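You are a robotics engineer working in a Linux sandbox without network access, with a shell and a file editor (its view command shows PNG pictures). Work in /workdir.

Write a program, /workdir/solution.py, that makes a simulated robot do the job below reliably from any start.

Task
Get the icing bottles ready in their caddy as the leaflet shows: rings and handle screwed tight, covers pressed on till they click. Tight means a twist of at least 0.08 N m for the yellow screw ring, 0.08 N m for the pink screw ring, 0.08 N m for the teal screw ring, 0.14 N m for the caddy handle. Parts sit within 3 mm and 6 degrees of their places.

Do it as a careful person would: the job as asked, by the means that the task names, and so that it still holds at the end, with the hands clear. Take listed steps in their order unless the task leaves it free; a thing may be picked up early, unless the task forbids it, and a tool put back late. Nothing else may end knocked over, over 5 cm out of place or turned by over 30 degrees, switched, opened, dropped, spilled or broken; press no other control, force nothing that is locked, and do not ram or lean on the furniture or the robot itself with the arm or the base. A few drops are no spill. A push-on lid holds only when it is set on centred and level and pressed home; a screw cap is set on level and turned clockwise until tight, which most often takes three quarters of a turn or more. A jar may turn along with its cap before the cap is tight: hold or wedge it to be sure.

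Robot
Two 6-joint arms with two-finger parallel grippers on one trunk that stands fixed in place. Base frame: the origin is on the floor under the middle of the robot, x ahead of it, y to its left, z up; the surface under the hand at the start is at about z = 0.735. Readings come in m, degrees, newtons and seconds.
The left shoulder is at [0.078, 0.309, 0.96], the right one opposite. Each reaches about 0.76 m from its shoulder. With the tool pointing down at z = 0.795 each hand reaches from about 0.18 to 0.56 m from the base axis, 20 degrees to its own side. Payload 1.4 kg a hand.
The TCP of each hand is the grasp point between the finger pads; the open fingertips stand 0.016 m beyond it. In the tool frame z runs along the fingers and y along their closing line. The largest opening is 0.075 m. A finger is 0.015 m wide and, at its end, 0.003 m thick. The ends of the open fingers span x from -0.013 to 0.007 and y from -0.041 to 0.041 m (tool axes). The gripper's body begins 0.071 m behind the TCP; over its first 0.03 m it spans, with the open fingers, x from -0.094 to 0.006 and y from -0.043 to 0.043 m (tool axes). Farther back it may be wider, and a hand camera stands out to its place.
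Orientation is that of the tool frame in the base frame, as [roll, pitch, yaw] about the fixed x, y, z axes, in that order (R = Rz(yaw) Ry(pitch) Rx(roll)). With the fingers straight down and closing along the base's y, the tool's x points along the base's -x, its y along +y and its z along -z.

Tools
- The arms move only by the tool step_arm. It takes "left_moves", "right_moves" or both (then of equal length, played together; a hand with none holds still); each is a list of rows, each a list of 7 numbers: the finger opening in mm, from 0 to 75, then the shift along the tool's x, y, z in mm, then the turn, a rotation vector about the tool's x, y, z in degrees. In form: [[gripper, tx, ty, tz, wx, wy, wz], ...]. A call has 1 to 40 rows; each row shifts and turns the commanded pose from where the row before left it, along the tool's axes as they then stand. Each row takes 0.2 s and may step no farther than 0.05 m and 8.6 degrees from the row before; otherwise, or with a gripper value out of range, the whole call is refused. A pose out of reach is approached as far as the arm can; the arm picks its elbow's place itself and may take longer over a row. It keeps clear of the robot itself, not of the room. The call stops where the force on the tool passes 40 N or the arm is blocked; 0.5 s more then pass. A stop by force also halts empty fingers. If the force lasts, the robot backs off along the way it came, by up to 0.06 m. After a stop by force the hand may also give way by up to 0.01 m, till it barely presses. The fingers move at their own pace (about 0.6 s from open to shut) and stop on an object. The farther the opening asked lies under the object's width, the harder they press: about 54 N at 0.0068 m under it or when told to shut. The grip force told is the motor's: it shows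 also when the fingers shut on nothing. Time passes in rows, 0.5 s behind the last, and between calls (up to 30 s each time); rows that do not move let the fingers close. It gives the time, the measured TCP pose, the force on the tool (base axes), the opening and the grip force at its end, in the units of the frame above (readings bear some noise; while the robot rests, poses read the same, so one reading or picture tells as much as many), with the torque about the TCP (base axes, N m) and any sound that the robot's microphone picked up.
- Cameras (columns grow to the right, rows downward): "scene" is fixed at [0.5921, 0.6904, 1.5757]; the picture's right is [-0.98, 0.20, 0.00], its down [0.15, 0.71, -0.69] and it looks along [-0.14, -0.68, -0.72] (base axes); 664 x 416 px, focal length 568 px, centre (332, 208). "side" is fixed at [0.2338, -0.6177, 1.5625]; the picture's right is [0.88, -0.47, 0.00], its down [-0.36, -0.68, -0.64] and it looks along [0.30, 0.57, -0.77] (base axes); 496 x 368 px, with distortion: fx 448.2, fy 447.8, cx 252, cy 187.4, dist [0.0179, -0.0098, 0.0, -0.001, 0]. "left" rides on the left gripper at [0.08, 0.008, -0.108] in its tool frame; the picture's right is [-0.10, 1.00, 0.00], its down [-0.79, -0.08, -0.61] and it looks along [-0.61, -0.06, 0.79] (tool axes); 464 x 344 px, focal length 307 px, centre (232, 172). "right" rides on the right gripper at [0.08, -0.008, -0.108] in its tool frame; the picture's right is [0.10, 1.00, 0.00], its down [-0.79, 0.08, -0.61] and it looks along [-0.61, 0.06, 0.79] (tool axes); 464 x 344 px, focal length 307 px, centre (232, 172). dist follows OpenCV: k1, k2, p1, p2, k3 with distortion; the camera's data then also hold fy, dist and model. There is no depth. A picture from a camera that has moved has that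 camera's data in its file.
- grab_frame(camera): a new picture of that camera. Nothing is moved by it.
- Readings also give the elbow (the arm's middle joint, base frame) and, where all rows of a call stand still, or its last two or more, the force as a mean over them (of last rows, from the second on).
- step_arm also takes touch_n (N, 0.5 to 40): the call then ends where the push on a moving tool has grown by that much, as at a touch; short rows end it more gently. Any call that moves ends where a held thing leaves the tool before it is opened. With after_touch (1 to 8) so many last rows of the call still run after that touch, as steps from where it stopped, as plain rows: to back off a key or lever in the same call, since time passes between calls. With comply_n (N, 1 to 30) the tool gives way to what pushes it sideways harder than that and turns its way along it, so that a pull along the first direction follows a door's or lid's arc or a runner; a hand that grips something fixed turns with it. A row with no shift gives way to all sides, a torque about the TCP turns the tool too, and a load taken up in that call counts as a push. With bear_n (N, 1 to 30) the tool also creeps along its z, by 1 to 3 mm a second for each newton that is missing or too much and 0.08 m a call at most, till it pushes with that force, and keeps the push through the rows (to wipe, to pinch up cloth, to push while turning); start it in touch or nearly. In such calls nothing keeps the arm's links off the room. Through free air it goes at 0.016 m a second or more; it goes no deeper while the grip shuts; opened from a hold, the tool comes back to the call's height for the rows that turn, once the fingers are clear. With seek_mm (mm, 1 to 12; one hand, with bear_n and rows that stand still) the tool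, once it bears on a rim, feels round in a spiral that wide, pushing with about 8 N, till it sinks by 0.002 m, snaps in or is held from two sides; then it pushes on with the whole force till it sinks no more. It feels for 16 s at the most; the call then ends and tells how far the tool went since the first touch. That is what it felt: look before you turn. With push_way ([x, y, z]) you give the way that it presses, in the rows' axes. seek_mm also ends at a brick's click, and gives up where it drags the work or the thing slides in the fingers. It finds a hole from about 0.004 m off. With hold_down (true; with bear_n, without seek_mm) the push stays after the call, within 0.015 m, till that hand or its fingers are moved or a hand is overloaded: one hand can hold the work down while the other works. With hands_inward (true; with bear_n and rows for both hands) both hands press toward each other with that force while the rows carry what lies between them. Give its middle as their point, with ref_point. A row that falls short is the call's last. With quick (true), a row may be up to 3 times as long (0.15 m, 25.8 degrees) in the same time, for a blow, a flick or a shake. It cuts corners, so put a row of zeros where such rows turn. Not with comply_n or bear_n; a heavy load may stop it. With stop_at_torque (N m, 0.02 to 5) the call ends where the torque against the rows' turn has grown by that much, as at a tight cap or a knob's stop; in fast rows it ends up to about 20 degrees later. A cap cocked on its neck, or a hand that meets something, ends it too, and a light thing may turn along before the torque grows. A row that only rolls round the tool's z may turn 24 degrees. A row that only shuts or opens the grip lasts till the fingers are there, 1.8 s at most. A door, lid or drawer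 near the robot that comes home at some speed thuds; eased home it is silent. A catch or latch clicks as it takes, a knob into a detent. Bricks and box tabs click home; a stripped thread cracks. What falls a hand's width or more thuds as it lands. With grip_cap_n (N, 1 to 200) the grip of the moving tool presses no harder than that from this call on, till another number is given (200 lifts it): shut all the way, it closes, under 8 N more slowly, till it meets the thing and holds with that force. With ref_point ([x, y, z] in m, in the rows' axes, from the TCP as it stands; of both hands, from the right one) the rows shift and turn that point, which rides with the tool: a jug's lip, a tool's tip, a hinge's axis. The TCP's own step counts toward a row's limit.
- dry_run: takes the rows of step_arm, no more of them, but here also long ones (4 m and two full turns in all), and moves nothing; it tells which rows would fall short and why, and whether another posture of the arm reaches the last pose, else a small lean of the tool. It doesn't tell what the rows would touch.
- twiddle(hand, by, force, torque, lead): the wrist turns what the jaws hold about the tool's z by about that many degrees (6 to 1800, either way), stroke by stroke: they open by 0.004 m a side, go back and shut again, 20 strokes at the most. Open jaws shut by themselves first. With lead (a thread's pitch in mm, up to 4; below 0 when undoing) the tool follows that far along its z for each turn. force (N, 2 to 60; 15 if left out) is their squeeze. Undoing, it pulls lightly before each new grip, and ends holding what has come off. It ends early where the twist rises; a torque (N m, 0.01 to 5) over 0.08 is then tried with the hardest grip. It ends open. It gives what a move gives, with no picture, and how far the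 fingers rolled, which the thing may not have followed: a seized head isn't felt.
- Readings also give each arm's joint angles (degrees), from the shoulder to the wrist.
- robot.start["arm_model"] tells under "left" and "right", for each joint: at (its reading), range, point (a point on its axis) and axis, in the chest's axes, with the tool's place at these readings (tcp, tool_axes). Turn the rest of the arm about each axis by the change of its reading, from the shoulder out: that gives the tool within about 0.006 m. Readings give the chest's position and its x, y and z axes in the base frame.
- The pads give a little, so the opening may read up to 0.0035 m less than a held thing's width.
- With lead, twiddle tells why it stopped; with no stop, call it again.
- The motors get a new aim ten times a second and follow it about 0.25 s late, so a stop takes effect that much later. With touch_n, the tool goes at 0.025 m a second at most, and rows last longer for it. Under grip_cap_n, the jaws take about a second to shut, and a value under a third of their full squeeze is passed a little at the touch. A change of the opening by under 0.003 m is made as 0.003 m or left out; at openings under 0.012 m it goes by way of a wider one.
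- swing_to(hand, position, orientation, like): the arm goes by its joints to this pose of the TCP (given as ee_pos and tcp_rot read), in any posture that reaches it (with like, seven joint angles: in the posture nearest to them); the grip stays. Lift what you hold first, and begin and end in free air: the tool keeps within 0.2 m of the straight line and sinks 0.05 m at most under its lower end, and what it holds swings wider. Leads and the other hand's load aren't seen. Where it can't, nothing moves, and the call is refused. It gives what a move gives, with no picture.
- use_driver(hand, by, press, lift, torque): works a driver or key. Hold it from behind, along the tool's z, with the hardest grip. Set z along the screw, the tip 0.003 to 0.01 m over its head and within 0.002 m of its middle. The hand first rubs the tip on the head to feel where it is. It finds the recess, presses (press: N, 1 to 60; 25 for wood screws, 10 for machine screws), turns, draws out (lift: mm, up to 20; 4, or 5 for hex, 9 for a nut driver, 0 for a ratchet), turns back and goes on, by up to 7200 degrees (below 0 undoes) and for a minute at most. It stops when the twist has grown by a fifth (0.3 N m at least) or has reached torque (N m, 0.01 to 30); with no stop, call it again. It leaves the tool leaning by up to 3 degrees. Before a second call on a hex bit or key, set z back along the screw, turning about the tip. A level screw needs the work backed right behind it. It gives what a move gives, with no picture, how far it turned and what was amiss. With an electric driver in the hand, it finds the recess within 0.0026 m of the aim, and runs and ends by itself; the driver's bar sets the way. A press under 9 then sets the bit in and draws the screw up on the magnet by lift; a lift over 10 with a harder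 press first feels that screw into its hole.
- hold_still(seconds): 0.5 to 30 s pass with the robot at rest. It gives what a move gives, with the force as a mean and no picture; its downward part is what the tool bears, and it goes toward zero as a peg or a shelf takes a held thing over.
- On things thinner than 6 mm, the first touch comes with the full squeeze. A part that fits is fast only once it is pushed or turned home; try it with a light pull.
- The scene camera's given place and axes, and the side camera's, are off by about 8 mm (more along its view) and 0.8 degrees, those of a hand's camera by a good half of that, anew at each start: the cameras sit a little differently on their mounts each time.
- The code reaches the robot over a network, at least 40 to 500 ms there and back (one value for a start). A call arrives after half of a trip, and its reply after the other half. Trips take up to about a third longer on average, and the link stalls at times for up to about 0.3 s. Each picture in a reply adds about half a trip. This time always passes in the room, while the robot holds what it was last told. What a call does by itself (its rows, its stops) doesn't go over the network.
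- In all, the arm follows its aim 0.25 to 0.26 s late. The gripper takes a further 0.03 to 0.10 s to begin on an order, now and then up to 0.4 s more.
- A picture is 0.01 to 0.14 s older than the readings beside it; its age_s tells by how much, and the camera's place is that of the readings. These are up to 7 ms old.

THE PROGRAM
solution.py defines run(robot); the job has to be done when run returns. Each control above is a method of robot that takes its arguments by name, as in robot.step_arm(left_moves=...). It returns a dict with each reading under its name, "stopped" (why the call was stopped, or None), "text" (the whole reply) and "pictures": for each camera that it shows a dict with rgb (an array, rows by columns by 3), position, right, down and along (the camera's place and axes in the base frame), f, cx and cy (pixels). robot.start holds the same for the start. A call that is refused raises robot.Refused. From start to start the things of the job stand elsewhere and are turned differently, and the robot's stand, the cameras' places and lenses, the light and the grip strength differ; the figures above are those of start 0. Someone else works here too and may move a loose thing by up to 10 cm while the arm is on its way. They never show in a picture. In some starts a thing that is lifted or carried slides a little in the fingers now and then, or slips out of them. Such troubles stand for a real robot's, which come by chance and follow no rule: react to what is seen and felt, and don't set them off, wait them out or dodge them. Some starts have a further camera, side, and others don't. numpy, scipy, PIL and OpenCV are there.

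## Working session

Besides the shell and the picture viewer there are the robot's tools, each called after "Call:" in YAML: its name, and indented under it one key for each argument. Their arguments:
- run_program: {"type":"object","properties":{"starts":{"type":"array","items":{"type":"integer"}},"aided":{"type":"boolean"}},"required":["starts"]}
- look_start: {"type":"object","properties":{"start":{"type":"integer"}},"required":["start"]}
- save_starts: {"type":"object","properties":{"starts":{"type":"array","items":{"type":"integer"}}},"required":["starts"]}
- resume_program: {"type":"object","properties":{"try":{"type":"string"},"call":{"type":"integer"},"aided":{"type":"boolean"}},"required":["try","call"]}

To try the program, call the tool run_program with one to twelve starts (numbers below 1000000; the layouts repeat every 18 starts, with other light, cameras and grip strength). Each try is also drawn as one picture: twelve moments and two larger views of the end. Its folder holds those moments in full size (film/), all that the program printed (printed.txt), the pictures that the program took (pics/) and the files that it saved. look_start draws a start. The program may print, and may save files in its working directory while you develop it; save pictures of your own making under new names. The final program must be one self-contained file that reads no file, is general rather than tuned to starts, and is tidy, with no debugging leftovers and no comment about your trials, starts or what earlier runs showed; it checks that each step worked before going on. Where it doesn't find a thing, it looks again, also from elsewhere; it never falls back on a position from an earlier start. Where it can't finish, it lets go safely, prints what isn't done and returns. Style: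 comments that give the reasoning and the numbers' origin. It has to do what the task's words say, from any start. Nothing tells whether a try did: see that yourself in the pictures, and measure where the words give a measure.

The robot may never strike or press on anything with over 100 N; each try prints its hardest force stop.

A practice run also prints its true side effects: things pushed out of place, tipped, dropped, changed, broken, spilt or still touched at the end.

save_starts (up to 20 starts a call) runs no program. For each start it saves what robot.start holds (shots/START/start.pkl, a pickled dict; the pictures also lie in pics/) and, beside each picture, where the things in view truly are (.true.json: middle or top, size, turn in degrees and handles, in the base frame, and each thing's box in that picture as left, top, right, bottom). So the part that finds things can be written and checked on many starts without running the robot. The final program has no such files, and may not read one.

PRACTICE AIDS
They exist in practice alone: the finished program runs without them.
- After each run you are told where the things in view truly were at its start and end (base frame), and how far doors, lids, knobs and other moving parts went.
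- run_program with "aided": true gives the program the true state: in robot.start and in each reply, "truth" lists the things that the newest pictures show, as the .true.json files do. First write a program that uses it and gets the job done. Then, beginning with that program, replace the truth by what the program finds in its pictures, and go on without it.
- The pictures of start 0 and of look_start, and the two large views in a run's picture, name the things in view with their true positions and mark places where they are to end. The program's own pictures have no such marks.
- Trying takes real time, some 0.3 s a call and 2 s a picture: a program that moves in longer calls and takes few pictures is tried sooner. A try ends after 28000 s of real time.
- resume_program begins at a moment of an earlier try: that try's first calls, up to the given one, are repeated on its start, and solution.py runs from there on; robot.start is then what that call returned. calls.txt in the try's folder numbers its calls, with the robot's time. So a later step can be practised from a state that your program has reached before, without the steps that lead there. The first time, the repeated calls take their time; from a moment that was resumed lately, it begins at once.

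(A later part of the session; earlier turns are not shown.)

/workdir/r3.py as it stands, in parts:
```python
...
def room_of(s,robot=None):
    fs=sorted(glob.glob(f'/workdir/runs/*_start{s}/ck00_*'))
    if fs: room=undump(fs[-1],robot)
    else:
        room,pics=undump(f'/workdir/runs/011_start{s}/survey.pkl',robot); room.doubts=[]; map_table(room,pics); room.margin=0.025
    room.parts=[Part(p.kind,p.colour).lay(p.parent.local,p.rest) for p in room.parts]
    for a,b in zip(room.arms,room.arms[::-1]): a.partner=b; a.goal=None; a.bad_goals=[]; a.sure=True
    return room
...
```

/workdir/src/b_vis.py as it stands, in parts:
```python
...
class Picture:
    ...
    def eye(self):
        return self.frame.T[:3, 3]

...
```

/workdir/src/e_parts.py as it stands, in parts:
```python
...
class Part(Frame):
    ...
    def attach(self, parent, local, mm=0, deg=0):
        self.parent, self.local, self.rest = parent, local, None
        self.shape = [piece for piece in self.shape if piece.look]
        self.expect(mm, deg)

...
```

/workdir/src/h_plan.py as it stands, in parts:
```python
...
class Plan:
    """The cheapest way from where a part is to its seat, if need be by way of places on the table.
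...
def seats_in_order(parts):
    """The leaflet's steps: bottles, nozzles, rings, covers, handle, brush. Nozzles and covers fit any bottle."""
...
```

Call:
run_program:
  starts: [2,13,14,15,16,17,1,5,7,4,8,10]
  aided: true

```text
start 2: the program ran to its end; ended at 2968 s after 1237 calls; force stops 0; side effects: none; picture: runs/018_start2/film.png
truly, at the start (base frame, m): bottle caddy middle [0.54, 0.035, 0.756], turned -90.0 degrees; yellow icing bottle middle [0.469, 0.181, 0.786], turned -53.0 degrees; piping nozzle middle [0.339, 0.022, 0.752], turned 3.0 degrees; pink icing bottle middle [0.357, 0.186, 0.786], turned -158.0 degrees; piping nozzle middle [0.381, -0.01, 0.752], turned -84.0 degrees; teal icing bottle middle [0.62, 0.192, 0.786], turned 104.0 degrees; piping nozzle middle [0.388, 0.05, 0.752], turned 57.0 degrees; nozzle brush middle [0.441, 0.295, 0.796], turned -90.0 degrees; yellow screw ring middle [0.608, -0.296, 0.743], turned 62.0 degrees; nozzle cover middle [0.343, -0.121, 0.746], turned 36.0 degrees; pink screw ring middle [0.379, -0.242, 0.743], turned 173.0 degrees; nozzle cover middle [0.491, -0.232, 0.746], turned -112.0 degrees; teal screw ring middle [0.732, -0.206, 0.743], turned 177.0 degrees; nozzle cover middle [0.725, 0.049, 0.746], turned -112.0 degrees; caddy handle middle [0.625, 0.324, 0.746], turned 41.0 degrees; white guide ring middle [0.435, -0.42, 0.743], turned -90.0 degrees
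truly, at the end (base frame, m): bottle caddy middle [0.54, 0.035, 0.756], turned -90.0 degrees; yellow icing bottle middle [0.514, 0.08, 0.794], turned -2.0 degrees; piping nozzle middle [0.514, 0.08, 0.854], turned -149.0 degrees; pink icing bottle middle [0.592, 0.035, 0.794], turned -91.0 degrees; piping nozzle middle [0.592, 0.035, 0.854], turned -95.0 degrees; teal icing bottle middle [0.514, -0.01, 0.794], turned 88.0 degrees; piping nozzle middle [0.514, -0.01, 0.854], turned 78.0 degrees; nozzle brush middle [0.472, 0.035, 0.799], turned -131.0 degrees; yellow screw ring middle [0.514, 0.08, 0.834], turned -132.0 degrees; nozzle cover middle [0.514, -0.01, 0.858], turned 97.0 degrees; pink screw ring middle [0.592, 0.035, 0.834], turned -29.0 degrees; nozzle cover middle [0.514, 0.08, 0.858], turned 111.0 degrees; teal screw ring middle [0.514, -0.01, 0.834], turned -29.0 degrees; nozzle cover middle [0.592, 0.035, 0.858], turned 46.0 degrees; caddy handle middle [0.54, 0.035, 0.847], turned 169.0 degrees; white guide ring middle [0.435, -0.42, 0.743], turned -90.0 degrees
Done: every part is in its place, screwed tight or clicked on.

start 13: the program did not end by itself; ended at 1723 s after 781 calls; force stops 0; side effects: none; picture: runs/018_start13/film.png
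truly, at the start (base frame, m): bottle caddy middle [0.493, 0.149, 0.756], turned -85.0 degrees; yellow icing bottle middle [0.356, 0.292, 0.786], turned 11.0 degrees; piping nozzle middle [0.328, 0.094, 0.752], turned 116.0 degrees; pink icing bottle middle [0.319, 0.193, 0.786], turned 111.0 degrees; piping nozzle middle [0.359, -0.011, 0.752], turned 169.0 degrees; teal icing bottle middle [0.322, 0.45, 0.786], turned -26.0 degrees; piping nozzle middle [0.636, 0.193, 0.752], turned 47.0 degrees; nozzle brush middle [0.391, 0.395, 0.796], turned -90.0 degrees; yellow screw ring middle [0.51, -0.247, 0.743], turned 89.0 degrees; nozzle cover middle [0.46, -0.051, 0.746], turned -99.0 degrees; pink screw ring middle [0.527, -0.15, 0.743], turned -3.0 degrees; nozzle cover middle [0.46, -0.102, 0.746], turned 147.0 degrees; teal screw ring middle [0.606, -0.115, 0.743], turned 8.0 degrees; nozzle cover middle [0.365, -0.175, 0.746], turned -14.0 degrees; caddy handle middle [0.65, 0.314, 0.747], turned 7.0 degrees; white guide ring middle [0.385, -0.32, 0.743], turned -90.0 degrees
truly, at the end (base frame, m): bottle caddy middle [0.493, 0.149, 0.756], turned -85.0 degrees; yellow icing bottle middle [0.464, 0.192, 0.794], turned -178.0 degrees; piping nozzle middle [0.545, 0.153, 0.854], turned 176.0 degrees; pink icing bottle middle [0.545, 0.153, 0.794], turned -88.0 degrees; piping nozzle middle [0.471, 0.102, 0.854], turned -169.0 degrees; teal icing bottle middle [0.471, 0.102, 0.794], turned 2.0 degrees; piping nozzle middle [0.463, 0.192, 0.854], turned 67.0 degrees; nozzle brush middle [0.391, 0.395, 0.796], turned -90.0 degrees; yellow screw ring middle [0.464, 0.192, 0.834], turned -43.0 degrees; nozzle cover middle [0.46, -0.051, 0.746], turned -99.0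 degrees; pink screw ring middle [0.545, 0.153, 0.834], turned 137.0 degrees; nozzle cover middle [0.46, -0.102, 0.746], turned 147.0 degrees; teal screw ring middle [0.471, 0.102, 0.834], turned 157.0 degrees; nozzle cover middle [0.365, -0.175, 0.746], turned -14.0 degrees; caddy handle middle [0.65, 0.314, 0.747], turned 7.0 degrees; icing bottle leaflet middle [0.788, 0.032, 0.868], turned -84.0 degrees

start 14: the program ran to its end; ended at 2631 s after 1063 calls; force stops 0; side effects: none; picture: runs/018_start14/film.png
truly, at the start (base frame, m): bottle caddy middle [0.489, 0.088, 0.756], turned -94.0 degrees; yellow icing bottle middle [0.395, 0.232, 0.786], turned -71.0 degrees; piping nozzle middle [0.44, 0.34, 0.752], turned 3.0 degrees; pink icing bottle middle [0.611, 0.275, 0.786], turned -30.0 degrees; piping nozzle middle [0.698, 0.167, 0.752], turned 93.0 degrees; teal icing bottle middle [0.423, 0.462, 0.786], turned -63.0 degrees; piping nozzle middle [0.515, 0.342, 0.752], turned -100.0 degrees; nozzle brush middle [0.391, 0.395, 0.796], turned -90.0 degrees; yellow screw ring middle [0.587, -0.055, 0.743], turned 96.0 degrees; nozzle cover middle [0.309, 0.132, 0.746], turned -161.0 degrees; pink screw ring middle [0.471, -0.163, 0.743], turned 149.0 degrees; nozzle cover middle [0.671, -0.145, 0.746], turned -164.0 degrees; teal screw ring middle [0.415, -0.239, 0.743], turned -4.0 degrees; nozzle cover middle [0.413, -0.046, 0.746], turned 145.0 degrees; caddy handle middle [0.309, 0.26, 0.747], turned 72.0 degrees; white guide ring middle [0.385, -0.32, 0.743], turned -90.0 degrees
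truly, at the end (base frame, m): bottle caddy middle [0.489, 0.089, 0.756], turned -94.0 degrees; yellow icing bottle middle [0.466, 0.135, 0.794], turned 84.0 degrees; piping nozzle middle [0.465, 0.135, 0.854], turned -30.0 degrees; pink icing bottle middle [0.54, 0.085, 0.794], turned -6.0 degrees; piping nozzle middle [0.459, 0.046, 0.854], turned 64.0 degrees; teal icing bottle middle [0.46, 0.046, 0.794], turned 84.0 degrees; piping nozzle middle [0.54, 0.086, 0.854], turned -176.0 degrees; nozzle brush middle [0.421, 0.094, 0.799], turned 26.0 degrees; yellow screw ring middle [0.466, 0.135, 0.834], turned -123.0 degrees; nozzle cover middle [0.459, 0.046, 0.858], turned 125.0 degrees; pink screw ring middle [0.54, 0.085, 0.834], turned -71.0 degrees; nozzle cover middle [0.465, 0.135, 0.858], turned 147.0 degrees; teal screw ring middle [0.46, 0.046, 0.834], turned 107.0 degrees; nozzle cover middle [0.54, 0.086, 0.858], turned -176.0 degrees; caddy handle middle [0.489, 0.089, 0.847], turned 175.0 degrees; white guide ring middle [0.385, -0.32, 0.743], turned -90.0 degrees
Done: every part is in its place, screwed tight or clicked on.

start 15: the program ran to its end; ended at 2783 s after 1133 calls; force stops 0; side effects: none; picture: runs/018_start15/film.png
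truly, at the start (base frame, m): bottle caddy middle [0.49, -0.065, 0.756], turned -90.0 degrees; yellow icing bottle middle [0.51, 0.231, 0.786], turned 29.0 degrees; piping nozzle middle [0.434, -0.282, 0.752], turned 115.0 degrees; pink icing bottle middle [0.67, 0.104, 0.786], turned -40.0 degrees; piping nozzle middle [0.495, -0.411, 0.752], turned 42.0 degrees; teal icing bottle middle [0.587, -0.275, 0.786], turned -176.0 degrees; piping nozzle middle [0.33, -0.184, 0.752], turned -121.0 degrees; nozzle brush middle [0.391, 0.195, 0.796], turned -90.0 degrees; yellow screw ring middle [0.63, -0.015, 0.743], turned 123.0 degrees; nozzle cover middle [0.427, -0.356, 0.746], turned -93.0 degrees; pink screw ring middle [0.587, -0.4, 0.743], turned -103.0 degrees; nozzle cover middle [0.339, -0.288, 0.746], turned -167.0 degrees; teal screw ring middle [0.42, -0.2, 0.743], turned 137.0 degrees; nozzle cover middle [0.642, -0.091, 0.746], turned 160.0 degrees; caddy handle middle [0.298, -0.011, 0.742], turned 112.0 degrees; white guide ring middle [0.385, -0.52, 0.743], turned -90.0 degrees
truly, at the end (base frame, m): bottle caddy middle [0.49, -0.065, 0.756], turned -91.0 degrees; yellow icing bottle middle [0.464, -0.02, 0.794], turned -2.0 degrees; piping nozzle middle [0.542, -0.066, 0.854], turned 160.0 degrees; pink icing bottle middle [0.542, -0.066, 0.794], turned -93.0 degrees; piping nozzle middle [0.464, -0.02, 0.854], turned 104.0 degrees; teal icing bottle middle [0.463, -0.11, 0.794], turned 177.0 degrees; piping nozzle middle [0.464, -0.11, 0.854], turned 89.0 degrees; nozzle brush middle [0.421, -0.064, 0.799], turned -131.0 degrees; yellow screw ring middle [0.464, -0.02, 0.834], turned -113.0 degrees; nozzle cover middle [0.464, -0.11, 0.858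], turned -170.0 degrees; pink screw ring middle [0.542, -0.066, 0.834], turned 52.0 degrees; nozzle cover middle [0.464, -0.02, 0.858], turned 98.0 degrees; teal screw ring middle [0.463, -0.11, 0.834], turned -17.0 degrees; nozzle cover middle [0.542, -0.066, 0.858], turned 176.0 degrees; caddy handle middle [0.49, -0.065, 0.847], turned -118.0 degrees; white guide ring middle [0.385, -0.52, 0.743], turned -90.0 degrees
Done: every part is in its place, screwed tight or clicked on.

start 16: the program ran to its end; ended at 3174 s after 1179 calls; force stops 0; side effects: none; picture: runs/018_start16/film.png
truly, at the start (base frame, m): bottle caddy middle [0.531, 0.039, 0.756], turned -89.0 degrees; yellow icing bottle middle [0.547, 0.326, 0.786], turned -106.0 degrees; piping nozzle middle [0.486, 0.184, 0.752], turned 165.0 degrees; pink icing bottle middle [0.43, 0.236, 0.786], turned -104.0 degrees; piping nozzle middle [0.672, -0.16, 0.752], turned -109.0 degrees; teal icing bottle middle [0.379, -0.042, 0.786], turned -58.0 degrees; piping nozzle middle [0.693, 0.088, 0.752], turned -73.0 degrees; nozzle brush middle [0.441, 0.295, 0.796], turned -90.0 degrees; yellow screw ring middle [0.406, -0.19, 0.743], turned 159.0 degrees; nozzle cover middle [0.552, -0.347, 0.746], turned 117.0 degrees; pink screw ring middle [0.566, -0.169, 0.743], turned 172.0 degrees; nozzle cover middle [0.401, -0.358, 0.746], turned 173.0 degrees; teal screw ring middle [0.392, -0.119, 0.743], turned 138.0 degrees; nozzle cover middle [0.512, -0.19, 0.746], turned -171.0 degrees; caddy handle middle [0.653, 0.276, 0.747], turned -51.0 degrees; white guide ring middle [0.435, -0.42, 0.743], turned -90.0 degrees
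truly, at the end (base frame, m): bottle caddy middle [0.531, 0.04, 0.756], turned -89.0 degrees; yellow icing bottle middle [0.504, 0.084, 0.794], turned 180.0 degrees; piping nozzle middle [0.583, 0.041, 0.854], turned 137.0 degrees; pink icing bottle middle [0.583, 0.041, 0.794], turned 180.0 degrees; piping nozzle middle [0.504, 0.084, 0.854], turned -66.0 degrees; teal icing bottle middle [0.506, -0.006, 0.794], turned 0.0 degrees; piping nozzle middle [0.506, -0.005, 0.854], turned -77.0 degrees; nozzle brush middle [0.463, 0.039, 0.799], turned -128.0 degrees; yellow screw ring middle [0.504, 0.084, 0.834], turned -44.0 degrees; nozzle cover middle [0.506, -0.005, 0.858], turned 120.0 degrees; pink screw ring middle [0.583, 0.041, 0.834], turned -61.0 degrees; nozzle cover middle [0.583, 0.041, 0.858], turned -71.0 degrees; teal screw ring middle [0.506, -0.006, 0.834], turned -75.0 degrees; nozzle cover middle [0.504, 0.084, 0.858], turned 125.0 degrees; caddy handle middle [0.531, 0.04, 0.847], turned -160.0 degrees; white guide ring middle [0.435, -0.42, 0.743], turned -90.0 degrees
Done: every part is in its place, screwed tight or clicked on.

start 17: the program ran to its end; ended at 2964 s after 1065 calls; force stops 0; side effects: none; picture: runs/018_start17/film.png
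truly, at the start (base frame, m): bottle caddy middle [0.507, -0.068, 0.756], turned -93.0 degrees; yellow icing bottle middle [0.695, 0.172, 0.786], turned -143.0 degrees; piping nozzle middle [0.384, -0.285, 0.752], turned -82.0 degrees; pink icing bottle middle [0.486, 0.077, 0.786], turned -83.0 degrees; piping nozzle middle [0.516, -0.31, 0.752], turned 55.0 degrees; teal icing bottle middle [0.29, -0.082, 0.786], turned 35.0 degrees; piping nozzle middle [0.386, -0.412, 0.752], turned 16.0 degrees; nozzle brush middle [0.341, 0.195, 0.796], turned -90.0 degrees; yellow screw ring middle [0.273, 0.009, 0.743], turned -168.0 degrees; nozzle cover middle [0.462, -0.208, 0.746], turned -115.0 degrees; pink screw ring middle [0.491, -0.439, 0.743], turned 73.0 degrees; nozzle cover middle [0.564, -0.223, 0.746], turned 156.0 degrees; teal screw ring middle [0.352, -0.206, 0.743], turned 167.0 degrees; nozzle cover middle [0.317, -0.378, 0.746], turned -169.0 degrees; caddy handle middle [0.524, 0.209, 0.747], turned 6.0 degrees; white guide ring middle [0.335, -0.52, 0.743], turned -90.0 degrees
truly, at the end (base frame, m): bottle caddy middle [0.507, -0.068, 0.756], turned -93.0 degrees; yellow icing bottle middle [0.484, -0.022, 0.794], turned 176.0 degrees; piping nozzle middle [0.479, -0.111, 0.854], turned -94.0 degrees; pink icing bottle middle [0.559, -0.071, 0.794], turned -96.0 degrees; piping nozzle middle [0.559, -0.071, 0.854], turned 91.0 degrees; teal icing bottle middle [0.479, -0.111, 0.794], turned -96.0 degrees; piping nozzle middle [0.484, -0.021, 0.854], turned 77.0 degrees; nozzle brush middle [0.44, -0.064, 0.799], turned 36.0 degrees; yellow screw ring middle [0.484, -0.022, 0.834], turned -111.0 degrees; nozzle cover middle [0.479, -0.111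, 0.858], turned -171.0 degrees; pink screw ring middle [0.559, -0.071, 0.834], turned -53.0 degrees; nozzle cover middle [0.559, -0.071, 0.858], turned 176.0 degrees; teal screw ring middle [0.479, -0.111, 0.834], turned -150.0 degrees; nozzle cover middle [0.484, -0.021, 0.858], turned 117.0 degrees; caddy handle middle [0.507, -0.068, 0.847], turned 155.0 degrees; white guide ring middle [0.335, -0.52, 0.743], turned -90.0 degrees
Done: every part is in its place, screwed tight or clicked on.

start 1: the program ran to its end; ended at 2479 s after 1078 calls; force stops 0; side effects: none; picture: runs/018_start1/film.png
truly, at the start (base frame, m): bottle caddy middle [0.44, 0.035, 0.756], turned -90.0 degrees; yellow icing bottle middle [0.593, 0.101, 0.786], turned -18.0 degrees; piping nozzle middle [0.471, -0.196, 0.752], turned -153.0 degrees; pink icing bottle middle [0.424, -0.13, 0.786], turned -127.0 degrees; piping nozzle middle [0.239, -0.212, 0.752], turned -127.0 degrees; teal icing bottle middle [0.574, -0.069, 0.786], turned -88.0 degrees; piping nozzle middle [0.304, -0.107, 0.752], turned -91.0 degrees; nozzle brush middle [0.341, 0.295, 0.796], turned -90.0 degrees; yellow screw ring middle [0.296, 0.056, 0.743], turned 115.0 degrees; nozzle cover middle [0.471, -0.245, 0.746], turned -129.0 degrees; pink screw ring middle [0.35, -0.202, 0.743], turned -102.0 degrees; nozzle cover middle [0.263, -0.062, 0.746], turned 38.0 degrees; teal screw ring middle [0.395, -0.275, 0.743], turned -119.0 degrees; nozzle cover middle [0.54, -0.231, 0.746], turned 147.0 degrees; caddy handle middle [0.412, 0.2, 0.747], turned -8.0 degrees; white guide ring middle [0.335, -0.42, 0.743], turned -90.0 degrees
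truly, at the end (base frame, m): bottle caddy middle [0.44, 0.035, 0.756], turned -90.0 degrees; yellow icing bottle middle [0.414, 0.08, 0.794], turned -2.0 degrees; piping nozzle middle [0.413, -0.01, 0.854], turned 149.0 degrees; pink icing bottle middle [0.492, 0.035, 0.794], turned 178.0 degrees; piping nozzle middle [0.414, 0.08, 0.854], turned -27.0 degrees; teal icing bottle middle [0.414, -0.01, 0.794], turned -92.0 degrees; piping nozzle middle [0.492, 0.034, 0.854], turned -78.0 degrees; nozzle brush middle [0.372, 0.035, 0.799], turned 38.0 degrees; yellow screw ring middle [0.414, 0.08, 0.834], turned -19.0 degrees; nozzle cover middle [0.413, -0.01, 0.858], turned -161.0 degrees; pink screw ring middle [0.492, 0.035, 0.834], turned 103.0 degrees; nozzle cover middle [0.414, 0.08, 0.858], turned 122.0 degrees; teal screw ring middle [0.414, -0.01, 0.835], turned 12.0 degrees; nozzle cover middle [0.492, 0.034, 0.858], turned -173.0 degrees; caddy handle middle [0.44, 0.035, 0.847], turned -95.0 degrees; white guide ring middle [0.335, -0.42, 0.743], turned -90.0 degrees
Done: every part is in its place, screwed tight or clicked on.

start 5: the program did not end by itself; ended at 1935 s after 793 calls; force stops 0; side effects: piping cover1 is still touched; picture: runs/018_start5/film.png
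truly, at the start (base frame, m): bottle caddy middle [0.522, 0.12, 0.756], turned -84.0 degrees; yellow icing bottle middle [0.654, 0.314, 0.786], turned -9.0 degrees; piping nozzle middle [0.636, -0.086, 0.752], turned 26.0 degrees; pink icing bottle middle [0.336, 0.26, 0.786], turned 33.0 degrees; piping nozzle middle [0.311, 0.13, 0.752], turned 30.0 degrees; teal icing bottle middle [0.514, 0.27, 0.786], turned -67.0 degrees; piping nozzle middle [0.564, -0.202, 0.752], turned -117.0 degrees; nozzle brush middle [0.391, 0.345, 0.796], turned -90.0 degrees; yellow screw ring middle [0.662, -0.144, 0.743], turned -33.0 degrees; nozzle cover middle [0.339, -0.036, 0.746], turned -154.0 degrees; pink screw ring middle [0.317, -0.166, 0.743], turned 16.0 degrees; nozzle cover middle [0.475, -0.219, 0.746], turned -30.0 degrees; teal screw ring middle [0.514, -0.146, 0.743], turned -83.0 degrees; nozzle cover middle [0.491, -0.064, 0.746], turned 122.0 degrees; caddy handle middle [0.661, 0.128, 0.747], turned -92.0 degrees; white guide ring middle [0.385, -0.37, 0.743], turned -90.0 degrees
truly, at the end (base frame, m): bottle caddy middle [0.522, 0.121, 0.756], turned -85.0 degrees; yellow icing bottle middle [0.492, 0.163, 0.794], turned 3.0 degrees; piping nozzle middle [0.501, 0.074, 0.854], turned 48.0 degrees; pink icing bottle middle [0.574, 0.125, 0.794], turned -177.0 degrees; piping nozzle middle [0.574, 0.126, 0.854], turned 74.0 degrees; teal icing bottle middle [0.501, 0.073, 0.794], turned 3.0 degrees; piping nozzle middle [0.492, 0.163, 0.854], turned -100.0 degrees; nozzle brush middle [0.391, 0.345, 0.796], turned -90.0 degrees; yellow screw ring middle [0.492, 0.163, 0.834], turned 127.0 degrees; nozzle cover middle [0.339, -0.036, 0.746], turned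 -154.0 degrees; pink screw ring middle [0.574, 0.125, 0.834], turned 176.0 degrees; nozzle cover middle [0.477, -0.219, 0.794], turned -30.0 degrees; teal screw ring middle [0.501, 0.073, 0.834], turned 37.0 degrees; nozzle cover middle [0.491, -0.064, 0.746], turned 122.0 degrees; caddy handle middle [0.661, 0.128, 0.747], turned -92.0 degrees; black spacer middle [0.5, -0.35, 0.743], turned -90.0 degrees

start 7: the program did not end by itself; ended at 1965 s after 790 calls; force stops 0; side effects: none; picture: runs/018_start7/film.png
truly, at the start (base frame, m): bottle caddy middle [0.44, -0.065, 0.756], turned -90.0 degrees; yellow icing bottle middle [0.566, 0.187, 0.786], turned 122.0 degrees; piping nozzle middle [0.629, -0.317, 0.752], turned 24.0 degrees; pink icing bottle middle [0.249, 0.113, 0.786], turned 38.0 degrees; piping nozzle middle [0.249, -0.358, 0.752], turned 115.0 degrees; teal icing bottle middle [0.448, 0.12, 0.786], turned 10.0 degrees; piping nozzle middle [0.48, -0.207, 0.752], turned -119.0 degrees; nozzle brush middle [0.341, 0.195, 0.796], turned -90.0 degrees; yellow screw ring middle [0.606, -0.041, 0.743], turned 67.0 degrees; nozzle cover middle [0.623, -0.14, 0.746], turned -5.0 degrees; pink screw ring middle [0.283, -0.157, 0.743], turned -71.0 degrees; nozzle cover middle [0.525, -0.271, 0.746], turned 85.0 degrees; teal screw ring middle [0.403, -0.301, 0.743], turned -116.0 degrees; nozzle cover middle [0.289, -0.235, 0.746], turned -154.0 degrees; caddy handle middle [0.35, 0.113, 0.747], turned -47.0 degrees; white guide ring middle [0.335, -0.52, 0.743], turned -90.0 degrees
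truly, at the end (base frame, m): bottle caddy middle [0.44, -0.065, 0.756], turned -90.0 degrees; yellow icing bottle middle [0.414, -0.02, 0.794], turned 89.0 degrees; piping nozzle middle [0.414, -0.021, 0.854], turned 61.0 degrees; pink icing bottle middle [0.492, -0.065, 0.794], turned -2.0 degrees; piping nozzle middle [0.414, -0.11, 0.854], turned 112.0 degrees; teal icing bottle middle [0.414, -0.11, 0.794], turned 87.0 degrees; piping nozzle middle [0.492, -0.065, 0.854], turned -140.0 degrees; nozzle brush middle [0.341, 0.195, 0.796], turned -90.0 degrees; yellow screw ring middle [0.414, -0.02, 0.834], turned -178.0 degrees; nozzle cover middle [0.492, -0.065, 0.858], turned 174.0 degrees; pink screw ring middle [0.492, -0.065, 0.835], turned -41.0 degrees; nozzle cover middle [0.525, -0.271, 0.746], turned 85.0 degrees; teal screw ring middle [0.414, -0.11, 0.834], turned 80.0 degrees; nozzle cover middle [0.414, -0.021, 0.858], turned -33.0 degrees; caddy handle middle [0.35, 0.113, 0.747], turned -47.0 degrees; icing bottle leaflet middle [0.781, -0.135, 0.868], turned -89.0 degrees

start 4: the program did not end by itself; ended at 1844 s after 858 calls; force stops 0; side effects: none; picture: runs/018_start4/film.png
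truly, at the start (base frame, m): bottle caddy middle [0.595, -0.001, 0.756], turned -92.0 degrees; yellow icing bottle middle [0.401, 0.09, 0.786], turned -66.0 degrees; piping nozzle middle [0.603, -0.281, 0.752], turned -31.0 degrees; pink icing bottle middle [0.445, -0.101, 0.786], turned -140.0 degrees; piping nozzle middle [0.425, -0.328, 0.752], turned 168.0 degrees; teal icing bottle middle [0.749, -0.152, 0.786], turned -137.0 degrees; piping nozzle middle [0.412, -0.016, 0.752], turned -32.0 degrees; nozzle brush middle [0.491, 0.245, 0.796], turned -90.0 degrees; yellow screw ring middle [0.629, -0.214, 0.743], turned -88.0 degrees; nozzle cover middle [0.524, -0.364, 0.746], turned 9.0 degrees; pink screw ring middle [0.491, -0.243, 0.743], turned -85.0 degrees; nozzle cover middle [0.668, -0.13, 0.746], turned 179.0 degrees; teal screw ring middle [0.458, -0.385, 0.743], turned -147.0 degrees; nozzle cover middle [0.579, -0.351, 0.746], turned -4.0 degrees; caddy handle middle [0.597, 0.164, 0.747], turned 15.0 degrees; white guide ring middle [0.485, -0.47, 0.743], turned -90.0 degrees
truly, at the end (base frame, m): bottle caddy middle [0.595, -0.001, 0.756], turned -92.0 degrees; yellow icing bottle middle [0.57, 0.045, 0.794], turned -5.0 degrees; piping nozzle middle [0.647, -0.003, 0.854], turned -15.0 degrees; pink icing bottle middle [0.647, -0.003, 0.794], turned -95.0 degrees; piping nozzle middle [0.567, -0.045, 0.854], turned -119.0 degrees; teal icing bottle middle [0.567, -0.045, 0.794], turned -95.0 degrees; piping nozzle middle [0.57, 0.045, 0.854], turned -17.0 degrees; nozzle brush middle [0.491, 0.245, 0.796], turned -90.0 degrees; yellow screw ring middle [0.57, 0.045, 0.834], turned 64.0 degrees; nozzle cover middle [0.524, -0.364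, 0.746], turned 9.0 degrees; pink screw ring middle [0.647, -0.003, 0.834], turned 17.0 degrees; nozzle cover middle [0.668, -0.13, 0.746], turned 179.0 degrees; teal screw ring middle [0.567, -0.045, 0.834], turned -5.0 degrees; nozzle cover middle [0.579, -0.351, 0.746], turned -4.0 degrees; caddy handle middle [0.597, 0.164, 0.747], turned 15.0 degrees; icing bottle leaflet middle [0.919, -0.045, 0.868], turned -92.0 degrees

start 8: the program did not end by itself; ended at 1993 s after 816 calls; force stops 0; side effects: piping cover1 is still touched; picture: runs/018_start8/film.png
truly, at the start (base frame, m): bottle caddy middle [0.52, 0.086, 0.756], turned -91.0 degrees; yellow icing bottle middle [0.536, 0.276, 0.786], turned -72.0 degrees; piping nozzle middle [0.412, 0.253, 0.752], turned -171.0 degrees; pink icing bottle middle [0.326, 0.216, 0.786], turned 110.0 degrees; piping nozzle middle [0.387, -0.124, 0.752], turned 176.0 degrees; teal icing bottle middle [0.661, 0.338, 0.786], turned 47.0 degrees; piping nozzle middle [0.318, -0.296, 0.752], turned 8.0 degrees; nozzle brush middle [0.391, 0.345, 0.796], turned -90.0 degrees; yellow screw ring middle [0.604, -0.122, 0.743], turned -177.0 degrees; nozzle cover middle [0.406, -0.194, 0.746], turned -141.0 degrees; pink screw ring middle [0.655, 0.167, 0.743], turned -148.0 degrees; nozzle cover middle [0.426, -0.073, 0.746], turned 173.0 degrees; teal screw ring middle [0.371, -0.069, 0.743], turned -70.0 degrees; nozzle cover middle [0.573, -0.184, 0.746], turned -65.0 degrees; caddy handle middle [0.342, 0.104, 0.747], turned 32.0 degrees; white guide ring middle [0.385, -0.37, 0.743], turned -90.0 degrees
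truly, at the end (base frame, m): bottle caddy middle [0.52, 0.086, 0.756], turned -91.0 degrees; yellow icing bottle middle [0.495, 0.131, 0.794], turned -93.0 degrees; piping nozzle middle [0.495, 0.131, 0.854], turned 1.0 degrees; pink icing bottle middle [0.573, 0.085, 0.794], turned -92.0 degrees; piping nozzle middle [0.493, 0.041, 0.854], turned -113.0 degrees; teal icing bottle middle [0.494, 0.041, 0.794], turned 87.0 degrees; nozzle brush middle [0.391, 0.345, 0.796], turned -90.0 degrees; yellow screw ring middle [0.495, 0.131, 0.834], turned -71.0 degrees; nozzle cover middle [0.573, 0.085, 0.858], turned 171.0 degrees; pink screw ring middle [0.573, 0.085, 0.834], turned -23.0 degrees; nozzle cover middle [0.428, -0.073, 0.793], turned 173.0 degrees; teal screw ring middle [0.494, 0.041, 0.834], turned 15.0 degrees; nozzle cover middle [0.573, -0.184, 0.746], turned -65.0 degrees; caddy handle middle [0.342, 0.104, 0.747], turned 32.0 degrees; black spacer middle [0.5, -0.35, 0.743], turned -90.0 degrees; white guide ring middle [0.385, -0.37, 0.743], turned -90.0 degrees

start 10: the program ran to its end; ended at 2592 s after 1139 calls; force stops 0; side effects: none; picture: runs/018_start10/film.png
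truly, at the start (base frame, m): bottle caddy middle [0.51, 0.048, 0.756], turned -88.0 degrees; yellow icing bottle middle [0.622, 0.25, 0.786], turned -45.0 degrees; piping nozzle middle [0.554, 0.204, 0.752], turned 67.0 degrees; pink icing bottle middle [0.414, 0.227, 0.786], turned -96.0 degrees; piping nozzle middle [0.436, -0.232, 0.752], turned 71.0 degrees; teal icing bottle middle [0.298, 0.228, 0.786], turned 175.0 degrees; piping nozzle middle [0.495, -0.197, 0.752], turned 117.0 degrees; nozzle brush middle [0.391, 0.295, 0.796], turned -90.0 degrees; yellow screw ring middle [0.588, -0.171, 0.743], turned 158.0 degrees; nozzle cover middle [0.439, -0.153, 0.746], turned -60.0 degrees; pink screw ring middle [0.646, -0.023, 0.743], turned 114.0 degrees; nozzle cover middle [0.535, -0.086, 0.746], turned 4.0 degrees; teal screw ring middle [0.319, 0.144, 0.743], turned 45.0 degrees; nozzle cover middle [0.558, -0.325, 0.746], turned 18.0 degrees; caddy handle middle [0.329, 0.023, 0.747], turned 80.0 degrees; white guide ring middle [0.385, -0.42, 0.743], turned -90.0 degrees
truly, at the end (base frame, m): bottle caddy middle [0.51, 0.048, 0.756], turned -88.0 degrees; yellow icing bottle middle [0.483, 0.092, 0.794], turned -90.0 degrees; piping nozzle middle [0.483, 0.092, 0.854], turned 58.0 degrees; pink icing bottle middle [0.562, 0.05, 0.794], turned 90.0 degrees; piping nozzle middle [0.486, 0.003, 0.854], turned -63.0 degrees; teal icing bottle middle [0.486, 0.003, 0.794], turned -90.0 degrees; piping nozzle middle [0.562, 0.05, 0.854], turned 102.0 degrees; nozzle brush middle [0.443, 0.047, 0.799], turned 40.0 degrees; yellow screw ring middle [0.483, 0.092, 0.834], turned -45.0 degrees; nozzle cover middle [0.562, 0.05, 0.858], turned 169.0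 degrees; pink screw ring middle [0.562, 0.05, 0.834], turned -104.0 degrees; nozzle cover middle [0.483, 0.092, 0.858], turned 110.0 degrees; teal screw ring middle [0.486, 0.003, 0.834], turned -177.0 degrees; nozzle cover middle [0.486, 0.003, 0.858], turned 142.0 degrees; caddy handle middle [0.51, 0.048, 0.847], turned 160.0 degrees; white guide ring middle [0.385, -0.42, 0.743], turned -90.0 degrees
Done: every part is in its place, screwed tight or clicked on.
```

```bash
cd /workdir; free -m; for s in 13 5 7 4 8; do echo "== $s"; cat runs/018_start$s/printed.txt | tail -3; tail -3 runs/018_start$s/say.txt | cut -c1-150; tail -2 runs/018_start$s/calls.txt | cut -c1-150; ls -la --time-style=full-iso runs/018_start$s/say.txt; done; dmesg 2>/dev/null | tail -5; cat /sys/fs/cgroup/memory.max /sys/fs/cgroup/memory.events 2>/dev/null
```

```text
               total        used        free      shared  buff/cache   available
Mem:            3984         383        2857          13         984        3600
Swap:              0           0           0
== 13
   fit@781 rin 0.24(31)/0.29(100) cad 0.34(65)/0.37(167) bot 0.36(28)/0.69(60) noz 0.37(31)/0.24(44) fix [-0.1 -0.1  0.2] [-0.5  0.0 -1.6] | err [-0.5
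  final [ 0.1  0.0  1.0 -0.8  0.4 -0.0] 0.27 [-0.3 -0.1 -0.1] y-43 t0 foot 91
== step 9 cover t 1723 call 781
780 1723.2 s grab_frame
781 1723.3 s grab_frame
-rw-r--r-- 1 agent agent 29371 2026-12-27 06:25:25.814772820 +0000 runs/018_start13/say.txt
== 5
  at [-0.3 -0.5 -1.2] [-1.6  0.6 -0.3]
   fit@793 cov 0.56(78) fix [ 0.4 -0.0  2.6] | err [ 0.7 -1.1 -1.9] y-30 t97 foot 45
  in hand [ 0.8 -0.1  1.0 -0.0  0.3 -0.1] width 24.0 0.52
792 1934.2 s step_arm
793 1934.4 s grab_frame
-rw-r--r-- 1 agent agent 28355 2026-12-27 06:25:45.635893444 +0000 runs/018_start5/say.txt
== 7
   fit@790 cov 0.43(67)/0.53(67) cad 0.57(11)/0.47(162) bot 0.64(42)/0.72(62) noz 0.00(0)/0.00(0) rin 0.23(50)/0.04(56) fix [0.7 1.0 0.6] [ 0.7 -0.9  
  final [ 0.2  0.1  0.7 -0.2  0.2 -0.0] 0.46 [ 0.3 -0.1  0.7] y-33 t0 foot 108
== step 11 cover t 1964 call 790
789 1964.5 s grab_frame
790 1964.9 s grab_frame
-rw-r--r-- 1 agent agent 29043 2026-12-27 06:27:59.638780174 +0000 runs/018_start7/say.txt
== 4
   fit@858 rin 0.18(23)/0.45(79) cad 0.52(59)/0.59(8) bot 0.00(0)/0.19(14) noz 0.26(19)/0.60(64) fix [-0.7 -0.5 -0.4] [-1.2  0.4  1.0] | err [-0.8 -0.
  final [-0.7  0.4 -0.1  0.6  0.6  0.0] 0.37 [-0.1 -0.4 -0.5] y-5 t0 foot 91
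== step 9 cover t 1843 call 858
857 1843.4 s grab_frame
858 1843.5 s grab_frame
-rw-r--r-- 1 agent agent 28627 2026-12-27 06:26:29.290775855 +0000 runs/018_start4/say.txt
== 8
  at [-1.4 -0.2 -0.2] [-0.6 -0.9 -0.7]
   fit@816 cov 0.52(162) fix [0.8 0.0 2.9] | err [-0.6 -1.0 -2.7] y173 t98 foot 43
  in hand [-0.4 -0.1  0.5  0.1  0.6  0.2] width 24.2 0.50
815 1992.3 s step_arm
816 1992.6 s grab_frame
-rw-r--r-- 1 agent agent 29967 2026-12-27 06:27:15.354131885 +0000 runs/018_start8/say.txt
```

```bash
cd /workdir; cat > k4.py <<'EOF'
from r3 import *
import resource
room=room_of(13); seats=seats_in_order(room.parts)
for s in seats[:9]: s.part.attach(s,np.eye(4))
rss=lambda:resource.getrusage(0).ru_maxrss/1024
print(rss())
for i in (9,12):
    t=time.time(); P=Plan(room,seats[i].part,seats[i]); print(rss(),time.time()-t,P.cost)
EOF
python3 k4.py; for s in 2 13 14 15 16 17 1 5 7 4 8 10; do echo "== $s: $(grep -c . runs/018_start$s/say.txt)"; awk '/^== step/{st=$3" "$4" "$5} /TROUBLE|NO ENTRY|find |Traceback|Error/{print "   ",st,":",substr($0,1,170)}' runs/018_start$s/say.txt; done
```

```text
89.23828125
926.37890625 19.200100421905518 6.251470628278072
926.37890625 7.455602407455444 5.846971300655277
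== 2: 556
    2 teal bottle : TROUBLE the fingers did not get round the teal bottle [None, None] [ 1.2  0.3 -0.3] y104 t0 foot 0
    9 cover t : TROUBLE the fingers did not get round the cover [None, None] [-1.4  1.8 -0.7] y-112 t97 foot -2
    12 handle t : TROUBLE the fingers did not get round the handle [None, None] [-0.6 -1.1  0.9] y41 t87 foot -11
    13 brush t :   NO ENTRY
    13 brush t :   NO ENTRY
== 13: 352
    4 nozzle t :   NO ENTRY
    4 nozzle t :   NO ENTRY
    4 nozzle t :   NO ENTRY
== 14: 481
    0 pink bottle : TROUBLE the fingers did not get round the pink bottle [None, None] [ 1.4 -0.4 -0.1] y-30 t0 foot 0
== 15: 526
    0 pink bottle :   NO ENTRY
    0 pink bottle :   NO ENTRY
    0 pink bottle :   NO ENTRY
    0 pink bottle :   NO ENTRY
    0 pink bottle :   NO ENTRY
    0 pink bottle :   NO ENTRY
    0 pink bottle : TROUBLE the pink bottle did not go in [None, None] [ 4.3 -4.8 -0.5] y1 t2 foot 47
    3 nozzle t : TROUBLE the nozzle is not where it was [None, None] [47.3 52.4 -0.2] y104 t0 foot 0
    3 nozzle t :   find nozzle [('0.48', 0, array([ 389.0, -335.7,  751.8])), ('0.29', 1, array([452.4, 170.4, 743.2])), ('0.26', 1, array([ 505.2, -413.4,  743.2]))] [47.3 52.4 -0.2] y10
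    12 handle t : TROUBLE the handle is not where it was [None, None] [ 0.2 -0.2  4.8] y112 t91 foot -15
    12 handle t :   find handle [('0.31', 0, array([302.4,  -9.3, 747.0])), ('0.10', 0, array([249.2, -18.3, 746.9])), ('0.07', 0, array([ 234.6, -102.5,  746.9]))] [ 0.2 -0.2  4.8] y112 t
== 16: 505
    8 yellow ring : TROUBLE the fingers did not get round the yellow ring [None, None] [ 0.2 -0.4 -1.2] y160 t0 foot 100
    9 cover t : TROUBLE the cover is not where it was [None, None] [-59.6   0.7  -0.8] y-23 t97 foot -7
    9 cover t :   find cover [('0.65', 0, array([ 463.7, -360.0,  745.3])), ('0.16', 1, array([ 445.7, -415.6,  750.5])), ('0.01', 1, array([ 232.4, -294.0,  750.5]))] [-59.6   0.7  -0.8
== 17: 481
    0 pink bottle : TROUBLE the pink bottle is not where it was ['stopped in row 7 (right hand): the held thing left the tool; the commanded pose is now the measured one', 'stopped in row 7 
    0 pink bottle :   find pink bottle [('0.26', 0, array([485.8,  80.1, 786.0]))] [4.7 0.8 0.0] y-84 t0 foot 0
    12 handle t :   NO ENTRY
== 1: 492
    1 yellow bottle : TROUBLE the fingers did not get round the yellow bottle [None, None] [ 0.6 -0.5 -0.2] y-18 t0 foot 0
    7 yellow ring : TROUBLE the fingers did not get round the yellow ring [None, None] [ 0.5 -0.1 -1.3] y-174 t0 foot 100
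    9 cover t : TROUBLE the cover is not where it was [None, None] [69.0 13.2 -0.7] y-129 t97 foot -2
    9 cover t :   find cover [('0.63', 0, array([ 510.0, -305.4,  745.1])), ('0.32', 0, array([ 662.2, -407.3,  745.1])), ('0.22', 0, array([476.2, 184.9, 745.2]))] [69.0 13.2 -0.7] y-12
    9 cover t : TROUBLE the fingers did not get round the cover [None, None] [ 0.2  0.3 -0.6] y161 t97 foot -2
    12 handle t : TROUBLE no clear way for the right arm [None, None] [ 0.4 -1.7  0.0] y19 t87 foot 44
    12 handle t : TROUBLE no clear way for the right arm [None, None] [ 0.5 -1.9  0.3] y19 t87 foot 44
    12 handle t : TROUBLE no clear way for the right arm [None, None] [-0.5 -1.9  0.3] y18 t87 foot 44
    12 handle t : TROUBLE no clear way for the right arm [None, None] [-0.3 -1.7 -0.4] y18 t87 foot 44
    12 handle t : TROUBLE no clear way for the right arm [None, None] [-0.3 -1.7 -0.3] y18 t87 foot 44
    12 handle t : TROUBLE no clear way for the right arm [None, None] [-0.4 -2.0  0.0] y18 t87 foot 44
    12 handle t : TROUBLE no clear way for the right arm [None, None] [-0.4 -2.0  0.0] y18 t87 foot 45
== 5: 335
    2 yellow bottle :   NO ENTRY
    6 pink ring : TROUBLE the fingers did not get round the pink ring [None, None] [ 1.1  1.1 -0.8] y22 t0 foot 100
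    6 pink ring : TROUBLE turning the pink ring was stopped: stopped in row 1 (left hand): the held thing left the tool; the commanded pose is now the measured one ['stopped in row 1 (left
    8 yellow ring : TROUBLE turning the yellow ring was stopped: stopped in row 8 (left hand): the held thing left the tool; the commanded pose is now the measured one ['stopped in row 8 (le
== 7: 348
    6 pink ring : TROUBLE the fingers did not get round the pink ring [None, None] [-0.3  1.1 -0.9] y160 t0 foot 100
== 4: 336
== 8: 365
    0 pink bottle :   NO ENTRY
    2 teal bottle :   NO ENTRY
    2 teal bottle :   NO ENTRY
    4 nozzle t : TROUBLE the nozzle is not where it was [None, None] [-95.9   0.2  -0.2] y-177 t0 foot 0
    4 nozzle t :   find nozzle [('0.53', 0, array([511.4, 254.3, 751.8])), ('0.34', 1, array([369.8, -67.2, 743.2])), ('0.30', 1, array([379.3, -97.3, 743.2]))] [-95.9   0.2  -0.2] y-177 
== 10: 513
    2 yellow bottle : TROUBLE the yellow bottle is not where it was [None, None] [-0.6  3.1 -0.3] y-45 t0 foot 0
    2 yellow bottle :   find yellow bottle [('0.56', 0, array([621.4, 251.0, 786.0])), ('0.22', 1, array([641.5, 229.5, 757.0])), ('0.21', 1, array([643.1, 272.1, 756.9]))] [-0.6  3.1 -0.3] y-
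    12 handle t : TROUBLE no clear way for the left arm [None, None] [-1.2  1.2  1.4] y92 t87 foot 42
    12 handle t : TROUBLE no clear way for the left arm [None, None] [-1.1  1.2  1.6] y92 t87 foot 42
    12 handle t : TROUBLE no clear way for the left arm [None, None] [-1.0  1.0  2.0] y92 t87 foot 42
    12 handle t : TROUBLE no clear way for the left arm [None, None] [-2.0  2.2  2.0] y93 t87 foot 42
    12 handle t : TROUBLE no clear way for the left arm [None, None] [-1.9  2.1  2.1] y93 t87 foot 42
    12 handle t : TROUBLE no clear way for the left arm [None, None] [-1.9  2.0  2.1] y93 t87 foot 42
    12 handle t : TROUBLE no clear way for the left arm [None, None] [-1.8  1.7  1.4] y93 t87 foot 43
```

```bash
cd /workdir; for s in 2 14 16 1 5 7; do echo "== $s"; grep -B7 "did not get round" runs/018_start$s/say.txt | grep "pick\|regrip\|  at \|TROUBLE" | cut -c1-110; done; echo; cat runs/018_start*/say.txt | grep "^  at " | python3 -c "
import sys,re,numpy as np
A=np.array([[float(x) for x in re.findall(r'-?\d+\.\d',l)[:3]] for l in sys.stdin]); print(len(A)); print(np.percentile(np.hypot(A[:,0],A[:,1]),[50,80,90,95,99]),np.percentile(A[:,2],[1,5,20,50,80,95,99]))"
```

```text
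== 2
pick teal bottle left lean 28 cost 1.7 rest None
  at [ 2.7 -0.6  7.6] [-1.2 -0.2 -0.7]
TROUBLE the fingers did not get round the teal bottle [None, None] [ 1.2  0.3 -0.3] y104 t0 foot 0
pick cover left lean 54 cost 15.0 rest 1
  at [-1.3  1.5 -6.0] [-5.0  2.3  2.0]
TROUBLE the fingers did not get round the cover [None, None] [-1.4  1.8 -0.7] y-112 t97 foot -2
pick handle left lean 16 cost 6.6 rest 0
  at [-2.4 -0.3 -5.6] [-1.9 -0.7  0.4]
TROUBLE the fingers did not get round the handle [None, None] [-0.6 -1.1  0.9] y41 t87 foot -11
== 14
pick pink bottle left lean 24 cost 1.4 rest None
  at [2.2 0.3 7.8] [-0.2  0.1  0.0]
TROUBLE the fingers did not get round the pink bottle [None, None] [ 1.4 -0.4 -0.1] y-30 t0 foot 0
== 16
  regrip left lean 20 angle 150 cost 1.7
  at [-0.0  0.0  5.4] [-1.7  0.9 -1.1]
TROUBLE the fingers did not get round the yellow ring [None, None] [ 0.2 -0.4 -1.2] y160 t0 foot 100
== 1
pick yellow bottle left lean 24 cost 1.3 rest None
  at [-1.8  0.2 -5.1] [-3.9  0.3  0.2]
TROUBLE the fingers did not get round the yellow bottle [None, None] [ 0.6 -0.5 -0.2] y-18 t0 foot 0
  regrip left lean 10 angle 150 cost 1.3
  at [-1.4  1.7 -4.9] [-0.1  0.5 -0.7]
TROUBLE the fingers did not get round the yellow ring [None, None] [ 0.5 -0.1 -1.3] y-174 t0 foot 100
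TROUBLE the cover is not where it was [None, None] [69.0 13.2 -0.7] y-129 t97 foot -2
pick cover right lean 3 cost 6.2 rest 0
  at [-3.6  1.0 -4.9] [-1.6  0.0  0.0]
TROUBLE the fingers did not get round the cover [None, None] [ 0.2  0.3 -0.6] y161 t97 foot -2
== 5
  regrip left lean 35 angle 120 cost 2.4
  at [-1.1  0.7 -5.5] [-1.2  0.7 -0.6]
TROUBLE the fingers did not get round the pink ring [None, None] [ 1.1  1.1 -0.8] y22 t0 foot 100
== 7
  regrip right lean 15 angle 150 cost 1.5
  at [ 0.2 -1.0 -5.0] [-3.8 -1.6 -0.2]
TROUBLE the fingers did not get round the pink ring [None, None] [-0.3  1.1 -0.9] y160 t0 foot 100

221
[1.06301458 1.6643317  2.05912603 2.41867732 3.27904188] [-5.42 -4.   -1.3   0.3   1.7   3.1   5.12]
```

```bash
cd /workdir; awk '/^== step 12/,/^== step 13/' runs/018_start1/say.txt | grep -v "   turn" | cut -c1-150 | head -50;  awk '/^== step 12/,/^== step 13/' runs/018_start10/say.txt | grep "pick\|put down\|watch" | cut -c1-150 | head
```

```text
== step 12 handle t 1999 call 886
pick handle right lean 15 cost 4.5 rest None
   fit@896 han 0.32(117) fix [-0.1  0.5 -0.1] | err [ 0.3 -2.7 -0.1] y-8 t87 foot -7
   fit@898 han 0.29(120) fix [-0.0  0.9 -0.0] | err [-0.1 -2.0 -0.1] y-8 t87 foot -7
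   fit@900 han 0.28(131) fix [0.0 1.1 0.3] | err [-0.3 -1.5 -0.1] y-8 t87 foot -7
  at [-0.6  1.4  1.3] [-1.1 -2.7  0.1]
  grip width 28.8 of 29.8 force 45.7
   fit@905 han 0.43(107) fix [0.0 1.1 0.3] | err [ 0.4 -1.7  0.0] y19 t87 foot 44
  in hand [ 0.3 -0.1 -1.6  0.1 -0.6 -0.5] width 28.8 0.41
TROUBLE no clear way for the right arm [None, None] [ 0.4 -1.7  0.0] y19 t87 foot 44
TROUBLE no clear way for the right arm [None, None] [ 0.5 -1.9  0.3] y19 t87 foot 44
TROUBLE no clear way for the right arm [None, None] [-0.5 -1.9  0.3] y18 t87 foot 44
TROUBLE no clear way for the right arm [None, None] [-0.3 -1.7 -0.4] y18 t87 foot 44
TROUBLE no clear way for the right arm [None, None] [-0.3 -1.7 -0.3] y18 t87 foot 44
TROUBLE no clear way for the right arm [None, None] [-0.4 -2.0  0.0] y18 t87 foot 44
TROUBLE no clear way for the right arm [None, None] [-0.4 -2.0  0.0] y18 t87 foot 45
   fit@916 han 0.31(105) fix [0.0 0.0 0.0] | err [ 2.0 -1.4  1.7] y-4 t87 foot 4
  in hand [-0.4 -0.0 -1.0  0.1 -1.0 -0.5] width 28.8 0.30
  put down [-0.4 -0.3  0.1] [-0.2 -1.2  2.3] [-0.9 -0.7  1.5]
   fit@920 han 0.34(120) fix [-0.0 -0.0  0.1] | err [ 0.2  0.3 -0.1] y1 t87 foot -11
pick handle right lean 31 cost 2.4 rest None
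   fit@924 han 0.29(157) fix [-0.2  0.1  0.4] | err [ 0.5  0.5 -0.0] y1 t87 foot -11
   fit@926 han 0.34(151) fix [-0.7  0.0  0.9] | err [ 0.5 -0.1  0.0] y1 t87 foot -11
   fit@928 han 0.30(159) fix [-0.9  0.2  1.6] | err [1.0 0.7 0.1] y1 t87 foot -11
  at [ 1.1  1.7 -0.4] [0.3 0.1 0.2]
  grip width 28.8 of 29.8 force 47.6
   fit@933 han 0.55(128) fix [-0.9  0.2  1.6] | err [0.2 0.7 0.8] y0 t87 foot 36
  in hand [-0.5 -0.1 -1.5  0.2 -0.5 -0.3] width 28.8 0.52
  watch d 0.27 angle 90 az 77 elev 16 shown 1.00 arm 0.0 cost 4.1
  watch d 0.36 angle 90 az 156 elev 28 shown 0.88 arm 0.0 cost 5.6
   fit@940 han 0.55(152)/0.40(128) cad 0.43(217)/0.00(0) fix [ 0.1 -0.6 -0.7] [-0.2 -0.1  2.1] | err [ 0.3 -0.1 -1.0] y-95 t0 foot 60
  in hand [-1.3 -0.1 -0.3  0.1 -0.9 -0.1] width 28.8 0.47
  over [ 5.3  0.1 18.7 -0.0 -0.3  0.2]
   fit@943 han 0.53(150)/0.33(128) cad 0.44(212)/0.00(0) fix [ 0.0 -0.2 -0.5] [ 0.1 -0.5  2.0] | err [-0.6  1.0 -1.3] y-95 t0 foot 50
  in hand [-1.3  0.0 -0.4 -0.0 -1.1 -0.0] width 28.8 0.43
  over [ 0.4 -2.4  8.4  0.1 -0.2 -0.0]
  dropped True [ 0.6  0.1 -0.9  1.0  0.3  0.1] [-1.5 -1.4 -0.8] [ 0.7  0.1 -1.7] y-95 t1 foot 41
  entered [-0.8 -0.4 -1.0  0.2 -0.0 -0.1] [ 2.0  0.3 -0.9] [-0.6 -0.4 -2.3] y-96 t0 foot 35
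   fit@952 han 0.49(136)/0.43(125) cad 0.44(204)/0.00(0) fix [-0.1 -0.3 -0.3] [-0.3 -0.9  2.0] | err [ 0.1  0.3 -2.0] y-96 t0 foot 35
  in hand [-1.2 -0.0 -0.5 -0.0 -1.6 -0.0] width 28.8 0.45
  seen [ 0.8 -0.9 -0.6  0.1 -0.6 -0.0]
  regrip left lean 25 angle 120 cost 1.9
   fit@964 han 0.42(156) fix [0.3 0.4 0.4] | err [-0.5  0.1 -1.4] y-146 t0 foot 35
   fit@966 han 0.37(174) fix [0.4 0.5 1.1] | err [-1.4 -0.1 -1.3] y-146 t0 foot 35
   fit@968 han 0.43(194) fix [0.1 0.7 1.3] | err [-2.1 -0.4 -1.5] y-146 t0 foot 35
  at [ 0.5 -1.2  0.5] [ 0.9 -0.2 -0.3]
  watch d 0.30 angle 90 az -88 elev 10 shown 1.00 arm 0.0 cost 4.5
   fit@1035 han 0.57(171)/0.46(143) cad 0.67(32)/0.80(8) fix [-0.0  0.9  0.2] [-0.6  1.0  1.0] | err [-0.5  1.0 -0.5] y-95 t0 foot 30
  final [ 0.9 -0.0  1.2  0.1 -0.1  0.0] 0.51 [-0.9  0.3 -1.8] y-95 t0 foot 30
== step 13 brush t 2383 call 1035
pick handle left lean 22 cost 3.4 rest None
  put down [ 0.1  0.0 -0.1] [-0.3  0.3  0.9] [-0.5  0.2  3.0]
pick handle left lean 31 cost 2.7 rest None
  watch d 0.48 angle 90 az -147 elev 34 shown 0.88 arm 0.0 cost 6.9
  watch d 0.30 angle 90 az -77 elev 22 shown 0.62 arm 0.0 cost 6.5
  watch d 0.30 angle 90 az -167 elev 16 shown 1.00 arm 0.0 cost 4.0
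```

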